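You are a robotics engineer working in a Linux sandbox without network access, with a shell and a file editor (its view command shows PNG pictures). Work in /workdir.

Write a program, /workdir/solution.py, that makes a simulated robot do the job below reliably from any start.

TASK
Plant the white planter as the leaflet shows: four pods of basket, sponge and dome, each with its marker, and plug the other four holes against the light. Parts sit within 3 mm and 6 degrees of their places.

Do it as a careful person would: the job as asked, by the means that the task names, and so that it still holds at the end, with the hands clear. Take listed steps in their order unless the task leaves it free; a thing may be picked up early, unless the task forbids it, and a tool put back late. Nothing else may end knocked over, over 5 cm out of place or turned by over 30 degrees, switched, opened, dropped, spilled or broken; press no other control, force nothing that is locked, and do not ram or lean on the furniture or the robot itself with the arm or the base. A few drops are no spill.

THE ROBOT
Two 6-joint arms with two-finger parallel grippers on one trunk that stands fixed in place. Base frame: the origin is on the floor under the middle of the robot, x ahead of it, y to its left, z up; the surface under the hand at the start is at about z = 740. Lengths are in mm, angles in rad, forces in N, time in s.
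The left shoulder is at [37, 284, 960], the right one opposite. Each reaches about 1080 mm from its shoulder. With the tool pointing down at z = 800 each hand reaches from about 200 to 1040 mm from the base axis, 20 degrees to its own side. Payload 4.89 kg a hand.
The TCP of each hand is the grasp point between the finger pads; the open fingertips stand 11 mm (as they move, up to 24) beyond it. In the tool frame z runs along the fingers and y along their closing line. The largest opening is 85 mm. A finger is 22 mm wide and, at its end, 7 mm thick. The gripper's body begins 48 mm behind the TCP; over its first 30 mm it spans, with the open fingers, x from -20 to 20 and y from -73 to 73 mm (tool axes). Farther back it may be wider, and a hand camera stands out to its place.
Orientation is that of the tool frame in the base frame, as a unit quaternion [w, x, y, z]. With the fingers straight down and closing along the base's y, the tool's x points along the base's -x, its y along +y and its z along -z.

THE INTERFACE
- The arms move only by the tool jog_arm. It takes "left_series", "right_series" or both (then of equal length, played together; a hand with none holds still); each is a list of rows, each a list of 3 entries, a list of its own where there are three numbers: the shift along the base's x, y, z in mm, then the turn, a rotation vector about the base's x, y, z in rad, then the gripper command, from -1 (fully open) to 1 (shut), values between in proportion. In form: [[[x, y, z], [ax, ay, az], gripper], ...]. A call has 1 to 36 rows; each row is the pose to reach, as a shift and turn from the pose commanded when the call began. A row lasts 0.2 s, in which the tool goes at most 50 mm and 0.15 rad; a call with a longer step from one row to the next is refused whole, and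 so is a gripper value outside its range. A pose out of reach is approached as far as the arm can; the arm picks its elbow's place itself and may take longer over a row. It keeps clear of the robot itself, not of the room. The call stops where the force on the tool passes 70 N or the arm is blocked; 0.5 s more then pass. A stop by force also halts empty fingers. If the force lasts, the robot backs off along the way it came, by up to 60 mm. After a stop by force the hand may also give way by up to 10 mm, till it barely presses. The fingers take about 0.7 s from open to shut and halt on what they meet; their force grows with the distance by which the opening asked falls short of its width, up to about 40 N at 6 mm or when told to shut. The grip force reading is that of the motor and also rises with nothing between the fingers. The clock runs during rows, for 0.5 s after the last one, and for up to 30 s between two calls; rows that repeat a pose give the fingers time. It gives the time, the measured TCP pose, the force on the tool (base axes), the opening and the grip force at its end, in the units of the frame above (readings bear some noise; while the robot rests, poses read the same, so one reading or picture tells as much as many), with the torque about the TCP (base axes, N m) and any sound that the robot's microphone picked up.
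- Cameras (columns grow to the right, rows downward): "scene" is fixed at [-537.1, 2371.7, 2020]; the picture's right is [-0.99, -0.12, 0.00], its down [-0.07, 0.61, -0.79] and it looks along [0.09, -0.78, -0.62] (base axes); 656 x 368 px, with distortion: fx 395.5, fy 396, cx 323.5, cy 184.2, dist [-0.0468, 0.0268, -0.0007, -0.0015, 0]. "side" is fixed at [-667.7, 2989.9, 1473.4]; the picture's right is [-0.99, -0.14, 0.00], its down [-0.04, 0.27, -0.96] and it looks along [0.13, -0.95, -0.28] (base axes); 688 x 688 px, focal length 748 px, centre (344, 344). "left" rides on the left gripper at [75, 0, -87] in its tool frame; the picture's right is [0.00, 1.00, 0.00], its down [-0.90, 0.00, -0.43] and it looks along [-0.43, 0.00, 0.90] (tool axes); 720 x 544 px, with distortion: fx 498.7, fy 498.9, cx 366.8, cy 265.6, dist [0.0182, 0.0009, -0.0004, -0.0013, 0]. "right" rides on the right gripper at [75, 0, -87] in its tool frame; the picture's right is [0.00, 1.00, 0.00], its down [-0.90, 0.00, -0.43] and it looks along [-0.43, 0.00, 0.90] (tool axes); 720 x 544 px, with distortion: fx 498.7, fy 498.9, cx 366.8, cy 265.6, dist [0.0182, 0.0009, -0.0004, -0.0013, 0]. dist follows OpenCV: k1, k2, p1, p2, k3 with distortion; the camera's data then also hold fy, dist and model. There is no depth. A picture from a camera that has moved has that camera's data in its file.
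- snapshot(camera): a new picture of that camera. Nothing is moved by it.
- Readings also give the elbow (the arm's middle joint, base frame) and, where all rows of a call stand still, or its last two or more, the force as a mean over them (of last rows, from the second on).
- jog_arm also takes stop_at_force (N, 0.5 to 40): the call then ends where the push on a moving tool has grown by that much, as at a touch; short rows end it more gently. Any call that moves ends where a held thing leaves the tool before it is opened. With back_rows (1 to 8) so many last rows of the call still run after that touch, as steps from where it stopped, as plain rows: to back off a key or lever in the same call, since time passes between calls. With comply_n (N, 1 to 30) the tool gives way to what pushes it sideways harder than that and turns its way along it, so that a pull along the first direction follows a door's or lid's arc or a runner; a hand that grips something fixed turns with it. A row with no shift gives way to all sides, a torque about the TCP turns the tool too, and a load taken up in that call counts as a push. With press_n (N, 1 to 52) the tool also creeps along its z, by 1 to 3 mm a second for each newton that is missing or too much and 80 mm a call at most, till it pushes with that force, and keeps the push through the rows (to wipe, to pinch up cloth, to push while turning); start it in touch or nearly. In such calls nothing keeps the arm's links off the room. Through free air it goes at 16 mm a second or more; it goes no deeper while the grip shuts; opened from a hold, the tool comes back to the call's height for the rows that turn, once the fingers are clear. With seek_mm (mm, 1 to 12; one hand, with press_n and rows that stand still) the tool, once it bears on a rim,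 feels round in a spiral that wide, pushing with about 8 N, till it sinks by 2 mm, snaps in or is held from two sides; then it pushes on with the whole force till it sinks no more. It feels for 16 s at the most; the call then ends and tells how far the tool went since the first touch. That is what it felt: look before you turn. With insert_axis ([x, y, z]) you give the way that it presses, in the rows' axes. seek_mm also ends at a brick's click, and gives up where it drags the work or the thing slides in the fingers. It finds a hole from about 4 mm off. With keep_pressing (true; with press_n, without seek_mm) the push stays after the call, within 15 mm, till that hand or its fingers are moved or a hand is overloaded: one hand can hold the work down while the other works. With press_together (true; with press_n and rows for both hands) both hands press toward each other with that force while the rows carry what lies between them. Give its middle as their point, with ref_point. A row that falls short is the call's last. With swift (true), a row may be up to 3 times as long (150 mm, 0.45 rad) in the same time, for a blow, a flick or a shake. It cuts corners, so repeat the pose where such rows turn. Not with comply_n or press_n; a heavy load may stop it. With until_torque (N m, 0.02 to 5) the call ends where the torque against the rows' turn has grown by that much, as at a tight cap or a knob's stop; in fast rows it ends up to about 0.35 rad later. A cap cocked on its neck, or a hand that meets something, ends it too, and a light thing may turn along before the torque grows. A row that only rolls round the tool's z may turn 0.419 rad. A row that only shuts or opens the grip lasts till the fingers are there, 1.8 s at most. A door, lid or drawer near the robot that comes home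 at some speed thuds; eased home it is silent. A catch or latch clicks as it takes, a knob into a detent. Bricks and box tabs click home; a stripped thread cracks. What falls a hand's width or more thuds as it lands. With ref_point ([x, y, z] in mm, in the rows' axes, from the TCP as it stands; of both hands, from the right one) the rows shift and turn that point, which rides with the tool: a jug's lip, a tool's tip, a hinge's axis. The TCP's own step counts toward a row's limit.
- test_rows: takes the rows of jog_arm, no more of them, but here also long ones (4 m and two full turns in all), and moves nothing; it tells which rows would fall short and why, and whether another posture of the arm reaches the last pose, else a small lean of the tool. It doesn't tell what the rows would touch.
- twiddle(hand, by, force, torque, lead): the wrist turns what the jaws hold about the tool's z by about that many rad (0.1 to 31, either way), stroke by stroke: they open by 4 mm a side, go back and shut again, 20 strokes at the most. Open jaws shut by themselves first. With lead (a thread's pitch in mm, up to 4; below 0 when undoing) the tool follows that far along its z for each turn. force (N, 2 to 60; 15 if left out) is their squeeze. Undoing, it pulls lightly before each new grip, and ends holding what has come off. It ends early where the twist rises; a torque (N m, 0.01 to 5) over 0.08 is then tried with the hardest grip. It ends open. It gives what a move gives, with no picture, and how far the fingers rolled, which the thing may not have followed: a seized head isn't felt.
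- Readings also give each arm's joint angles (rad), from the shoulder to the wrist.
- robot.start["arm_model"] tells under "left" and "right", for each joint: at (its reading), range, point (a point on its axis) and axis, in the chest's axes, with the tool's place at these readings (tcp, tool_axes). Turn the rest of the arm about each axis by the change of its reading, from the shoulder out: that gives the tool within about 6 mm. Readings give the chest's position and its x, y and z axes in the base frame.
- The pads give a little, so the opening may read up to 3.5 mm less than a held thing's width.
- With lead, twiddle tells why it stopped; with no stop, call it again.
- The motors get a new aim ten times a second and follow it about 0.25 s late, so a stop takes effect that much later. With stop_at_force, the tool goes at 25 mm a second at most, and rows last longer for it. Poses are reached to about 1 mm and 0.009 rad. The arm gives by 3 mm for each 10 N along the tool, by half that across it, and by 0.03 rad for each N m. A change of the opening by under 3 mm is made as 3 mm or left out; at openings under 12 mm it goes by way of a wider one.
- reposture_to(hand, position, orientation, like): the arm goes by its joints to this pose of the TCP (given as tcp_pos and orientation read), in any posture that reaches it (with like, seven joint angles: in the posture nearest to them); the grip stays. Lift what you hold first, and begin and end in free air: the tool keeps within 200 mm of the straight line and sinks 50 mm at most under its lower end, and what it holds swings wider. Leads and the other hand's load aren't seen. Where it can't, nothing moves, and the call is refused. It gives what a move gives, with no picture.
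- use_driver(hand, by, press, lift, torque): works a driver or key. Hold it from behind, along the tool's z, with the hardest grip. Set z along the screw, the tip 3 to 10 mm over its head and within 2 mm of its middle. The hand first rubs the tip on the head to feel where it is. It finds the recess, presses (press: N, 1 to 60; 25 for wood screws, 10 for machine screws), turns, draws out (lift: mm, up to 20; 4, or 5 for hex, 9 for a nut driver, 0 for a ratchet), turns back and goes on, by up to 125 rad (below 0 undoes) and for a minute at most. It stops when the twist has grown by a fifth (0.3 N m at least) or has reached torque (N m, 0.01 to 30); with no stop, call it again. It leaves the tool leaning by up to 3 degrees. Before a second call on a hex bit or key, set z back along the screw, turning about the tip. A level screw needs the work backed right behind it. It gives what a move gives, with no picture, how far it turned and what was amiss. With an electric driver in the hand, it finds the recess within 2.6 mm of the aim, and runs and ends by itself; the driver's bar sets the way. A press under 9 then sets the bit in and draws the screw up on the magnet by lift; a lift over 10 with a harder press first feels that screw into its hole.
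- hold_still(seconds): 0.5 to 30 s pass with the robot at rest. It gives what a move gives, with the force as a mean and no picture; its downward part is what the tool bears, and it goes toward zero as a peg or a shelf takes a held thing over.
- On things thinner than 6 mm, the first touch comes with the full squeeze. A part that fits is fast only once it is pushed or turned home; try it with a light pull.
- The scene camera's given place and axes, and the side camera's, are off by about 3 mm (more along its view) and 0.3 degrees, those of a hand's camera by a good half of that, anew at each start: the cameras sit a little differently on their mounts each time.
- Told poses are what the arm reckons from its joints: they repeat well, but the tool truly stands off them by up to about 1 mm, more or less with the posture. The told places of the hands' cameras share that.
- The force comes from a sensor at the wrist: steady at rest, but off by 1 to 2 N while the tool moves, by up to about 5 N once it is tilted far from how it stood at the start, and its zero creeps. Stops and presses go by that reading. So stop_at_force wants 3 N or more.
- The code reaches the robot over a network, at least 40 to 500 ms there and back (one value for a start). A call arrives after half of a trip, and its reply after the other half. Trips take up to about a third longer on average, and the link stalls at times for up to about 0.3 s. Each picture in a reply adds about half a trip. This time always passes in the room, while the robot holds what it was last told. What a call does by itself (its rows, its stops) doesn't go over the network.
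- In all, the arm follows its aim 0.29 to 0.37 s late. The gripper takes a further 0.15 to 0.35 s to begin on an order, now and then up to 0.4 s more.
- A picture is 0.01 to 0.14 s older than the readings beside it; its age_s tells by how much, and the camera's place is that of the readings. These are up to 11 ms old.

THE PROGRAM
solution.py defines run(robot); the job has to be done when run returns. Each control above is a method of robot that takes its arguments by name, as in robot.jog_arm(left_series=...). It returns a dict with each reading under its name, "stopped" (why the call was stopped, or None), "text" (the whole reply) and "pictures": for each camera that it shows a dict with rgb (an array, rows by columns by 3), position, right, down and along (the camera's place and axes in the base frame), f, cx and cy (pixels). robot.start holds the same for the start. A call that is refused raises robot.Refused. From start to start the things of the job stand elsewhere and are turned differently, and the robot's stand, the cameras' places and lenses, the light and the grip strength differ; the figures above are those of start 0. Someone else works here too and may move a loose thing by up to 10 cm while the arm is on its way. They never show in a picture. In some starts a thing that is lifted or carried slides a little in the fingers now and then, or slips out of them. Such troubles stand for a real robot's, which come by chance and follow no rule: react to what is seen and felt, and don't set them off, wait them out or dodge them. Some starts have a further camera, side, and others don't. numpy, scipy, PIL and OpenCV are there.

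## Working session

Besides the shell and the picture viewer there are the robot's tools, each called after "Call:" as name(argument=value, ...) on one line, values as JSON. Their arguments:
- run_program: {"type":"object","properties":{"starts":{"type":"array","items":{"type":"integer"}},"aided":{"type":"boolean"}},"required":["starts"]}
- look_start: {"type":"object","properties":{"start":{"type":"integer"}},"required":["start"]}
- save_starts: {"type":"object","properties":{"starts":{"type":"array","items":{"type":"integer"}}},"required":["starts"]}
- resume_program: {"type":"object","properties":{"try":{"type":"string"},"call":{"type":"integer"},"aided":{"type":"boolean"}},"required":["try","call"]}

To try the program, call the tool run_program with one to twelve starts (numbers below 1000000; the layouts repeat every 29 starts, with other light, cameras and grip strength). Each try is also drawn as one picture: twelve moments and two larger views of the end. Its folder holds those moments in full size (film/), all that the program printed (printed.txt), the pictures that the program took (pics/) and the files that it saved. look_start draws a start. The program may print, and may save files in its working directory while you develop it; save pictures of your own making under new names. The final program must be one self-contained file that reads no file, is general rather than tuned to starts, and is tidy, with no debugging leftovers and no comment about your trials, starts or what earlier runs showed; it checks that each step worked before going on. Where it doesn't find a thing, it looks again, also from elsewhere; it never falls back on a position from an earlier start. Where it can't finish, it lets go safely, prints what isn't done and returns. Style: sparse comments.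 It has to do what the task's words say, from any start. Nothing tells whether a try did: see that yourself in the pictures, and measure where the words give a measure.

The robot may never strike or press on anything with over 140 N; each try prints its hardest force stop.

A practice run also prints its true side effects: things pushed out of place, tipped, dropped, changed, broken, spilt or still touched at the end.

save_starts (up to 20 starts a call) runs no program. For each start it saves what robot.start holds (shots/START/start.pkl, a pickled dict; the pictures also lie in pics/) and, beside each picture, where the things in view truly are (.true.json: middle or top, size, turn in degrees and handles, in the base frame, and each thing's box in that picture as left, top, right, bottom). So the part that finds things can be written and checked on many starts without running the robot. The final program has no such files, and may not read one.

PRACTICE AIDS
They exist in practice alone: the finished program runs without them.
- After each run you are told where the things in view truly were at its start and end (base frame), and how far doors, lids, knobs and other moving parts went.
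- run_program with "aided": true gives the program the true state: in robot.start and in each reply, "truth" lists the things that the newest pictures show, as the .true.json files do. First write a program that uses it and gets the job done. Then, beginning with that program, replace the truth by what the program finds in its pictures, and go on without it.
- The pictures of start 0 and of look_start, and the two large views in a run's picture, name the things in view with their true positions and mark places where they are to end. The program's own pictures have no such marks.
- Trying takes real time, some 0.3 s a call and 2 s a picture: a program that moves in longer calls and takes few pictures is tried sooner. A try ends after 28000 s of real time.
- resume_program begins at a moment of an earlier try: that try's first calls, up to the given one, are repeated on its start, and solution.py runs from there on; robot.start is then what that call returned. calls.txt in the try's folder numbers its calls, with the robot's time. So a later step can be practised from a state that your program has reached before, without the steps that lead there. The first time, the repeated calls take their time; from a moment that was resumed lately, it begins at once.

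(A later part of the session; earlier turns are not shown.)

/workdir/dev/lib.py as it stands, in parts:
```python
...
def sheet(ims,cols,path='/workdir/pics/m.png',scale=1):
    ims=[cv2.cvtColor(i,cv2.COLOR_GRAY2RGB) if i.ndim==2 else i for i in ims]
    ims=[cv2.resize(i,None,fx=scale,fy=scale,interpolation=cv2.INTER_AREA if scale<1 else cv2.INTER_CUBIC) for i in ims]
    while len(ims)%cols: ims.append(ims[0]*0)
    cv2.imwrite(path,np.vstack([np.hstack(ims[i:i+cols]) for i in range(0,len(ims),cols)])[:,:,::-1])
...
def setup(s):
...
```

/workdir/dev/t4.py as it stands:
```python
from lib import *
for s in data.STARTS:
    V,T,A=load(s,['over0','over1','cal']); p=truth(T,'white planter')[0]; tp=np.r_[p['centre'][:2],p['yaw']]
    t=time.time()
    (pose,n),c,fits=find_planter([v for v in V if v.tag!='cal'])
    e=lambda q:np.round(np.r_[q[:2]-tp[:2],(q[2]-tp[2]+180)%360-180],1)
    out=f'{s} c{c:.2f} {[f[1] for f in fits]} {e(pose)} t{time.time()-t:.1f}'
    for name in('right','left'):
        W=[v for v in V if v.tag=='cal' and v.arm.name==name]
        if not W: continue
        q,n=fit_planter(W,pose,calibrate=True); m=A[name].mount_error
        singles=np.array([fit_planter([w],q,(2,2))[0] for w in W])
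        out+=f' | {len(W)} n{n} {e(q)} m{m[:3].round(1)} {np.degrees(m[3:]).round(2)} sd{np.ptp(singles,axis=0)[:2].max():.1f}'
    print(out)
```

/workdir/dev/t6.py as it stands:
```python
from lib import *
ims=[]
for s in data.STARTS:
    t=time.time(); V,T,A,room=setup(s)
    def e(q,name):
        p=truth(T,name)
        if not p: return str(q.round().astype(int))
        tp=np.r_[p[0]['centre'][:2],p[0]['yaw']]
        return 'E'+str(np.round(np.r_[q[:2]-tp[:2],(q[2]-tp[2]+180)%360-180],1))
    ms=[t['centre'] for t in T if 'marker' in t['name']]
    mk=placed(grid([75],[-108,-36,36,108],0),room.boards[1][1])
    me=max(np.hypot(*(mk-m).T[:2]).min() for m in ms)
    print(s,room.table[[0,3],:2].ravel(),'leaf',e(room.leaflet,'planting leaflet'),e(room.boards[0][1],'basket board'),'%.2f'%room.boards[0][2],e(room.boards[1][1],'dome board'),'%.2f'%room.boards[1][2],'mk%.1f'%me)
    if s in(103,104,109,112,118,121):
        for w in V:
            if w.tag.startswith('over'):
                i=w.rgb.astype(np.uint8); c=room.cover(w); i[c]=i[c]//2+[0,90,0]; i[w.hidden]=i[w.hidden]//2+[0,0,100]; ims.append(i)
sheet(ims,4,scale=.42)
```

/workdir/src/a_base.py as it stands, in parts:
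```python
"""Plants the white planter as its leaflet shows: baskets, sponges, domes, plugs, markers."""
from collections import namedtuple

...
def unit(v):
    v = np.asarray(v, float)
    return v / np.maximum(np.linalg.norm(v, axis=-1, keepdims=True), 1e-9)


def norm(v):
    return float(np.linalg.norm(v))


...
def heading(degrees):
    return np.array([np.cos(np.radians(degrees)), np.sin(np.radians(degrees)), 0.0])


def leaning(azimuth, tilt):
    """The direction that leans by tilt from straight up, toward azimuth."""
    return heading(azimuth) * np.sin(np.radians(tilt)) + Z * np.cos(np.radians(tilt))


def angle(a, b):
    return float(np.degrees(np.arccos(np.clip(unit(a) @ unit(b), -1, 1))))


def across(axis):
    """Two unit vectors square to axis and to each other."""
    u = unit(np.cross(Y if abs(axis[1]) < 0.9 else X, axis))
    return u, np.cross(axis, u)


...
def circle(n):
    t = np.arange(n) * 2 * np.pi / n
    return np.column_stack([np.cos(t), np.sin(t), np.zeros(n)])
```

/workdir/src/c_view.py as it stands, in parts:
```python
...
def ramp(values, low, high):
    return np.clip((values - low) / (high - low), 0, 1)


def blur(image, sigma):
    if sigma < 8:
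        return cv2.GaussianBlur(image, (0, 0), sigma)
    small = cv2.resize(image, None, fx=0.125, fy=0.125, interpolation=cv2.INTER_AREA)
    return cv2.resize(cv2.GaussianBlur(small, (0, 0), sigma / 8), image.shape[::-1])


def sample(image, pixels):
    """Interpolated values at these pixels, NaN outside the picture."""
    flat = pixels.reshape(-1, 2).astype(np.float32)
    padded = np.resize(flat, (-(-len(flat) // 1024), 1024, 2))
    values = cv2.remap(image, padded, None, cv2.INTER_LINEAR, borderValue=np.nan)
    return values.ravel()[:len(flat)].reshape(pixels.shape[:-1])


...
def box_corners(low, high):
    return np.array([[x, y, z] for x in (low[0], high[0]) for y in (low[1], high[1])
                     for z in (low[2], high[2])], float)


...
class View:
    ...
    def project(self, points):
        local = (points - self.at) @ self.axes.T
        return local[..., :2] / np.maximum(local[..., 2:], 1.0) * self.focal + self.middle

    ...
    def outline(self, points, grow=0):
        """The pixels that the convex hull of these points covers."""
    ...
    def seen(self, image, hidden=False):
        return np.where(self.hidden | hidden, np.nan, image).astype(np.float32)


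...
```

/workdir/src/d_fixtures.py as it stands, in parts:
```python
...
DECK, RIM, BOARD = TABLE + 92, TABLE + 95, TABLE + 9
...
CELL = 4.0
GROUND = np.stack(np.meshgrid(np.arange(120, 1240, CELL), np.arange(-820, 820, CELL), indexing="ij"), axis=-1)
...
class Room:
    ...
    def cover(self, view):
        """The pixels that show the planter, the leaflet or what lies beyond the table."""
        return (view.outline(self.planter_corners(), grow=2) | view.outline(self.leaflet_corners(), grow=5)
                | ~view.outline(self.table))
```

```bash
cd /workdir
cat > src/e_parts.py <<'EOF'
# ---------------------------------------------------------------- parts

# profile: convex pieces as (radius, height) about the part's middle; plate: the fin or flag as (half width, from, to);
# seat: height of the middle once in place; hue: a marker's colour as (pale, green).
Kind = namedtuple("Kind", "name half profile plate seat hue")
BASKET = Kind("basket", 24, [[(10.25, -24), (14.75, 21.5)], [(20.75, 21.5), (20.75, 24)]], None, DECK - 21.5, None)
SPONGE = Kind("sponge", 19, [[(8, -19), (11.75, 19)]], None, DECK - 25, None)
DOME = Kind("dome", 16, [[(11.5, -16), (11.5, -9.5)], [(18, -9.5), (18, -8.5)],
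                         [(15.5, -8.5), (15.2, 5), (13, 11.5), (7, 15.2), (1, 16)]], None, DECK + 12, None)
PLUG = Kind("plug", 10, [[(14.5, -10), (14.5, -4)], [(19.75, -4), (19.75, -1)]], (12, -1, 10), DECK + 3.5, None)
MARKERS = [Kind(name + " marker", 43, [[(1.5, -43), (3.25, -36), (3.25, -15)], [(5.5, -15), (5.5, -12.5)],
                                       [(2.5, -12.5), (2.5, 22)]], (14, 22, 43), DECK + 15, hue)
           for name, hue in (("basil", (0.0, 1.0)), ("dill", (-0.85, 0.88)), ("thyme", (0.62, -0.82)),
                             ("mint", (-1.0, 0.22)))]
RING = circle(28)


def pieces_of(kind, cut):
    """The convex pieces of a part as point sets, without what lies below the cut."""
    pieces = []
    for piece in kind.profile:
        radii, heights = np.transpose(piece)
        if heights[-1] > cut:
            heights_left = np.unique(np.maximum(heights, cut))
            pieces.append(np.vstack([RING * np.interp(h, heights, radii) + h * Z for h in heights_left]))
    if kind.plate:
        half, low, high = kind.plate
        pieces.append(box_corners((-half, -1.5, low), (half, 1.5, high)))
    return pieces


class Part:
    """A part's middle p and its axes R; cut is the height up to which it is sunk in a hole."""

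    def __init__(self, kind, p, R, cut=-99.0):
        self.kind, self.p, self.R, self.cut = kind, np.array(p, float), R, cut
        self.pieces = pieces_of(kind, cut)
        self.misfit = 0.0

    def moved(self, p, R):
        other = copy.copy(self)
        other.p, other.R = p, R
        return other

    @property
    def axis(self):
        return self.R[:, 2]

    @property
    def tilt(self):
        return angle(self.axis, Z)

    def points(self):
        return self.p + np.vstack(self.pieces) @ self.R.T


def likeness(view, kind):
    """How much each pixel looks like this kind of part rather than like wood."""
    if kind.hue:
        hues = np.array([marker.hue for marker in MARKERS])
        along = np.dstack([view.pale, view.green]) @ unit(hues).T.astype(np.float32)
        own = MARKERS.index(kind)
        return ramp(along[..., own] / norm(kind.hue), 0.35, 0.65) * (along.argmax(axis=2) == own)
    if kind is SPONGE:
        return ramp(view.pale - 1.5 * view.green, 0.18, 0.4) * ramp(-view.bright, 0.15, 0.45)
    return ramp(view.pale, 0.13, 0.36)


class Patch:
    """The piece of a view around one part, in which outlines are drawn and compared."""

    def __init__(self, view, image, part, size):
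        self.view, self.size = view, size
        self.mm = 2 * (np.hypot(part.kind.half, 20) + 12) / size
        self.scale = norm(part.p - view.at) / view.focal[0] / self.mm
        self.origin = view.project(part.p) - size / 2 / self.scale
        warp = np.column_stack([np.eye(2), -self.origin]) * self.scale
        target = cv2.warpAffine(image, warp, (size, size), borderValue=np.nan)
        self.known, self.target = np.isfinite(target).astype(np.float32), np.nan_to_num(target)
        if part.kind is BASKET:
            slot = cv2.getStructuringElement(cv2.MORPH_ELLIPSE, (int(5 / self.mm) * 2 + 1,) * 2)
            self.target = cv2.morphologyEx(self.target, cv2.MORPH_CLOSE, slot)

    def draw(self, part):
        mask = np.zeros((self.size, self.size), np.float32)
        pixels = ((self.view.project(part.points()) - self.origin) * self.scale).astype(np.float32)
        start = 0
        for piece in part.pieces:
            hull = cv2.convexHull(pixels[start:start + len(piece)])[:, 0]
            hull -= 0.4 * np.sign(hull - hull.mean(axis=0))
            cv2.fillConvexPoly(mask, (hull * 16).round().astype(np.int32), 1.0, shift=4)
            start += len(piece)
        return mask * self.known


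def misfit(patches, part):
    """0 where the outline matches the pictures, 1 where it covers nothing like the part."""
    wrong = area = 0
    for patch in patches:
        drawn = patch.draw(part)
        near = cv2.dilate(drawn, np.ones((int(4 / patch.mm) * 2 + 1,) * 2, np.uint8))
        wrong += (abs(drawn - patch.target) * near).sum() * patch.mm ** 2
        area += drawn.sum() * patch.mm ** 2
    return wrong / area if area > 60 else 1.0


def unexplained(patches, part):
    return sum((patch.draw(part) * (1 - 2 * patch.target)).sum() * patch.mm ** 2 for patch in patches)


def shifted(part, step):
    return part.moved(part.p + step[:3], Rotation.from_rotvec(step[3:]).as_matrix() @ part.R)


def free_moves(part):
    """Unit steps (shift, rotation) in all the ways that change a part's outline."""
    lever = 1 / max(part.kind.half, 20)
    turns = part.R.T[:3 if part.kind.hue else 2] * lever * np.array([[1], [1], [3]])[:3 if part.kind.hue else 2]
    return np.vstack([np.eye(6)[:3], np.column_stack([0 * turns, turns])])


def fit_outline(patches, part, moves, blurs, stiffness=0.0):
    """Gauss-Newton steps along the given moves; stiffness pulls each of them back to the start."""
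    gone = np.zeros(len(moves))
    stiffness = np.eye(len(moves)) * stiffness
    for width in blurs:
        step = max(0.6 * width, 0.5)
        trials = [(shifted(part, move * step), shifted(part, -move * step)) for move in moves]
        normal, pull = stiffness + 0.02 * np.eye(len(moves)), -stiffness @ gone
        for patch in patches:
            def soft(image):
                return cv2.GaussianBlur(image, (0, 0), max(width / patch.mm, 0.9)).ravel() * patch.mm
            slopes = np.array([soft(patch.draw(a) - patch.draw(b)) for a, b in trials]) / (2 * step)
            normal = normal + width * slopes @ slopes.T
            pull = pull + width * slopes @ soft(patch.target * patch.known - patch.draw(part))
        change = np.linalg.solve(normal + 0.02 * np.diag(np.diag(normal)), pull)
        change *= min(1, 3 * width / max(norm(change), 1e-9))
        part, gone = shifted(part, change @ moves), gone + change
    return part


def pointing(axis, side=None):
    x = across(axis)[0] if side is None else unit(side - axis * (side @ axis))
    return np.column_stack([x, np.cross(axis, x), axis])


def poses_to_try(kind, spot):
    """A part turned every way, each with the bulk of it at the spot."""
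    bulk = {"basket": 7, "sponge": 2, "dome": 0, "plug": -3}.get(kind.name, 14)
    model = Part(kind, spot, np.eye(3))
    for tilt, count in ((0, 1), (30, 6), (58, 10), (84, 14), (110, 10), (145, 5), (180, 1)):
        for azimuth in np.arange(count) * 360 / count:
            axis = leaning(azimuth, tilt)
            for side in [heading(azimuth + 90)] + [heading(azimuth + s) for s in (0, 45, 135) if kind.hue and tilt < 40]:
                yield model.moved(spot - bulk * axis, pointing(axis, side))


def fit_part(views, images, room, guesses, tries=5):
    """The pose that fits best, starting from the most promising guesses."""
    coarse = [Patch(view, image, guesses[0], 64) for view, image in zip(views, images)]
    guesses = sorted(guesses, key=lambda guess: unexplained(coarse, guess))[:tries]
    fits = [fit_outline(coarse, guess, free_moves(guess), (3, 3, 2, 2, 1.5, 1.5)) for guess in guesses]
    part = min(fits, key=lambda fit: unexplained(coarse, fit))
    fine = [Patch(view, image, part, 128) for view, image in zip(views, images)]
    part = fit_outline(fine, part, free_moves(part), (1.2, 0.8, 0.8))
    part.misfit = misfit(fine, part)
    return part


def spots_of(views, images, levels, size):
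    """Places, the plainest first, at which all views show something of about this size."""
    volume = []
    for z in levels:
        points = np.dstack([GROUND, np.full(GROUND.shape[:2], z)])
        values = np.array([sample(image, view.project(points)) for view, image in zip(views, images)])
        agreed = np.nansum(values, axis=0) / np.maximum(np.isfinite(values).sum(axis=0) + 0.3, 2.3)
        volume.append(blur(agreed.astype(np.float32) ** 2, size / CELL))
    volume = np.array(volume)
    peaks = np.argwhere((volume == ndimage.maximum_filter(volume, (9, 5, 5))) & (volume > 0.25))
    return [np.r_[GROUND[i, j], levels[k]] for k, i, j in sorted(peaks, key=lambda peak: -volume[tuple(peak)])]
EOF
sed -i 's/^from collections import namedtuple/import copy\nfrom collections import namedtuple/' src/a_base.py
cd dev && cat > t8.py <<'EOF'
from lib import *
KN={'pod basket':BASKET,'sown peat sponge':SPONGE,'pod dome':DOME,'hole plug':PLUG}
KN.update({m.name:m for m in MARKERS})
def overlay(w,part,size=110):
    px=w.project(part.p); sc=size/(110*w.focal[0]/norm(part.p-w.at))
    M=np.column_stack([np.eye(2),-(px-size/2/sc)])*sc
    i=np.ascontiguousarray(cv2.warpAffine(w.rgb,M,(size,size)).clip(0,255).astype(np.uint8))
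    k=0;P=(w.project(part.points())@M[:,:2].T+M[:,2])
    for pc in part.pieces:
        cv2.polylines(i,[(cv2.convexHull(P[k:k+len(pc)].astype(np.float32))*16).astype(np.int32)],True,(0,255,0),1,cv2.LINE_AA,4); k+=len(pc)
    return i
if __name__=='__main__':
  ims=[]
  for s in map(int,sys.argv[1:]):
    V,T,A,room=setup(s)
    for t in T:
        if t['name'] not in KN: continue
        kind=KN[t['name']]; c=np.array(t['centre'])
        W=[v for v in V if v.tag=='side' and v.arm.sign*c[1]>0]
        t0=time.time()
        I=[w.seen(likeness(w,kind),room.cover(w)) for w in W]
        part=fit_part(W,I,room,list(poses_to_try(kind,c+[2,-2,2])))
        print(s,kind.name[:6],c,'y',t['yaw'],'t',t['tilt'],'| d',(part.p-c).round(1),'tilt %.0f az %.0f mis %.2f %.1fs'%(part.tilt,np.degrees(np.arctan2(part.axis[1],part.axis[0])),part.misfit,time.time()-t0))
        ims+=[overlay(w,part) for w in (W*3)[:3]]
  sheet(ims,12)
EOF
python t8.py 104 124
```

```text
104 basket [575. 215. 773.] y -149.0 t 0 | d [-1.7 -0.3  1.6] tilt 2 az 68 mis 0.09 0.2s
104 sponge [559. 389. 750.] y 165.0 t 84 | d [-1.5  0.9 -0.7] tilt 83 az 95 mis 0.22 0.2s
104 dome [ 614. -144.  756.] y -99.0 t 180 | d [-1.  -2.4  7.7] tilt 171 az -113 mis 0.28 0.3s
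104 plug [ 575. -275.  759.] y -145.0 t 0 | d [ 0.1 -1.9  0. ] tilt 12 az -98 mis 0.08 0.2s
104 basil  [ 594. -385.  794.] y -94.0 t 0 | d [ 0.3 -0.7  1.4] tilt 2 az 91 mis 0.25 0.4s
104 basket [687. 295. 773.] y 121.0 t 0 | d [0.5 1.3 1.1] tilt 4 az -157 mis 0.11 0.2s
104 sponge [648. 370. 759.] y 128.0 t 0 | d [1.2 4.6 2.6] tilt 16 az -122 mis 0.23 0.2s
104 dome [ 675. -250.  765.] y -94.0 t 0 | d [ 0.6 -0.3 -1.6] tilt 10 az 12 mis 0.20 0.3s
104 plug [ 670. -323.  759.] y -69.0 t 0 | d [ 1.1 -1.1 -1.2] tilt 13 az -48 mis 0.08 0.2s
104 dill m [ 666. -389.  794.] y -94.0 t 0 | d [ 1.  -1.9  0.3] tilt 2 az 118 mis 0.32 0.4s
104 basket [758. 187. 755.] y -145.0 t 77 | d [-1.   0.6  2.8] tilt 75 az -90 mis 0.09 0.2s
104 sponge [704. 358. 768.] y -83.0 t 0 | d [2.8 4.2 2.4] tilt 20 az -137 mis 0.25 0.2s
104 dome [ 747. -254.  765.] y -94.0 t 0 | d [-0.1 -1.  -1. ] tilt 5 az 3 mis 0.19 0.3s
104 plug [ 742. -327.  759.] y -44.0 t 0 | d [ 0.4 -1.  -6.3] tilt 167 az 151 mis 0.09 0.2s
104 thyme  [ 738. -394.  794.] y -94.0 t 0 | d [ 0.9 -1.1 -0.4] tilt 1 az 147 mis 0.21 0.4s
104 basket [831. 188. 755.] y -180.0 t 77 | d [-0.9  0.2  2.7] tilt 76 az -90 mis 0.16 0.2s
104 sponge [817. 326. 768.] y -90.0 t 0 | d [4.8 3.3 1.2] tilt 23 az -157 mis 0.30 0.2s
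124 basket [367. 230. 773.] y -47.0 t 0 | d [-1.3 -1.9  0.7] tilt 3 az 22 mis 0.11 0.3s
124 sponge [437. 382. 750.] y 23.0 t 84 | d [-0.1 -1.4 -0.4] tilt 76 az 98 mis 0.20 0.2s
124 dome [ 372. -165.  756.] y 140.0 t 0 | d [ 0.2  0.4 -6.3] tilt 154 az 42 mis 0.28 0.4s
124 plug [ 377. -303.  759.] y 33.0 t 0 | d [-2.1  0.  -4.7] tilt 168 az 54 mis 0.09 0.3s
124 basil  [ 408. -407.  794.] y -87.0 t 0 | d [-2.3 -0.8  0.7] tilt 2 az 84 mis 0.26 0.5s
124 basket [473. 251. 773.] y -90.0 t 0 | d [ 0.7 -1.8  1. ] tilt 3 az 163 mis 0.07 0.3s
124 sponge [473. 326. 768.] y -90.0 t 0 | d [-0.  -0.8  1.8] tilt 4 az -122 mis 0.24 0.2s
124 dome [ 472. -263.  765.] y -87.0 t 0 | d [  0.1  -0.6 -10.3] tilt 152 az 3 mis 0.21 0.3s
124 plug [ 476. -336.  759.] y -62.0 t 0 | d [-2.2 -0.6 -5.2] tilt 168 az 142 mis 0.10 0.3s
124 dill m [ 480. -403.  794.] y -87.0 t 0 | d [-1.6 -1.   0.4] tilt 2 az 97 mis 0.34 0.5s
124 basket [586. 188. 755.] y 171.0 t 77 | d [-1.3 -1.6  1.4] tilt 75 az -91 mis 0.08 0.3s
124 sponge [545. 326. 768.] y -90.0 t 0 | d [1.9 0.1 1.4] tilt 11 az -144 mis 0.25 0.2s
124 dome [ 553. -181.  757.] y -161.0 t 110 | d [-0.4 -2.8 -6.3] tilt 162 az -36 mis 0.14 0.3s
124 plug [ 548. -332.  759.] y -37.0 t 0 | d [-2.1 -0.7 -5.7] tilt 167 az 157 mis 0.10 0.3s
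124 thyme  [ 552. -399.  794.] y -87.0 t 0 | d [-1.6 -0.3  0.9] tilt 2 az 122 mis 0.22 0.5s
124 basket [642. 131. 764.] y 42.0 t 0 | d [ 0.7 -2.2  0.1] tilt 2 az 123 mis 0.09 0.3s
124 sponge [617. 326. 768.] y -90.0 t 0 | d [ 5.1  1.4 -0.5] tilt 23 az -154 mis 0.29 0.2s
124 dome [ 616. -255.  765.] y -87.0 t 0 | d [-1.3 -2.3 -7. ] tilt 146 az -43 mis 0.20 0.3s
124 plug [ 620. -328.  759.] y -12.0 t 0 | d [-1.6 -0.7 -7. ] tilt 166 az 169 mis 0.10 0.3s
```

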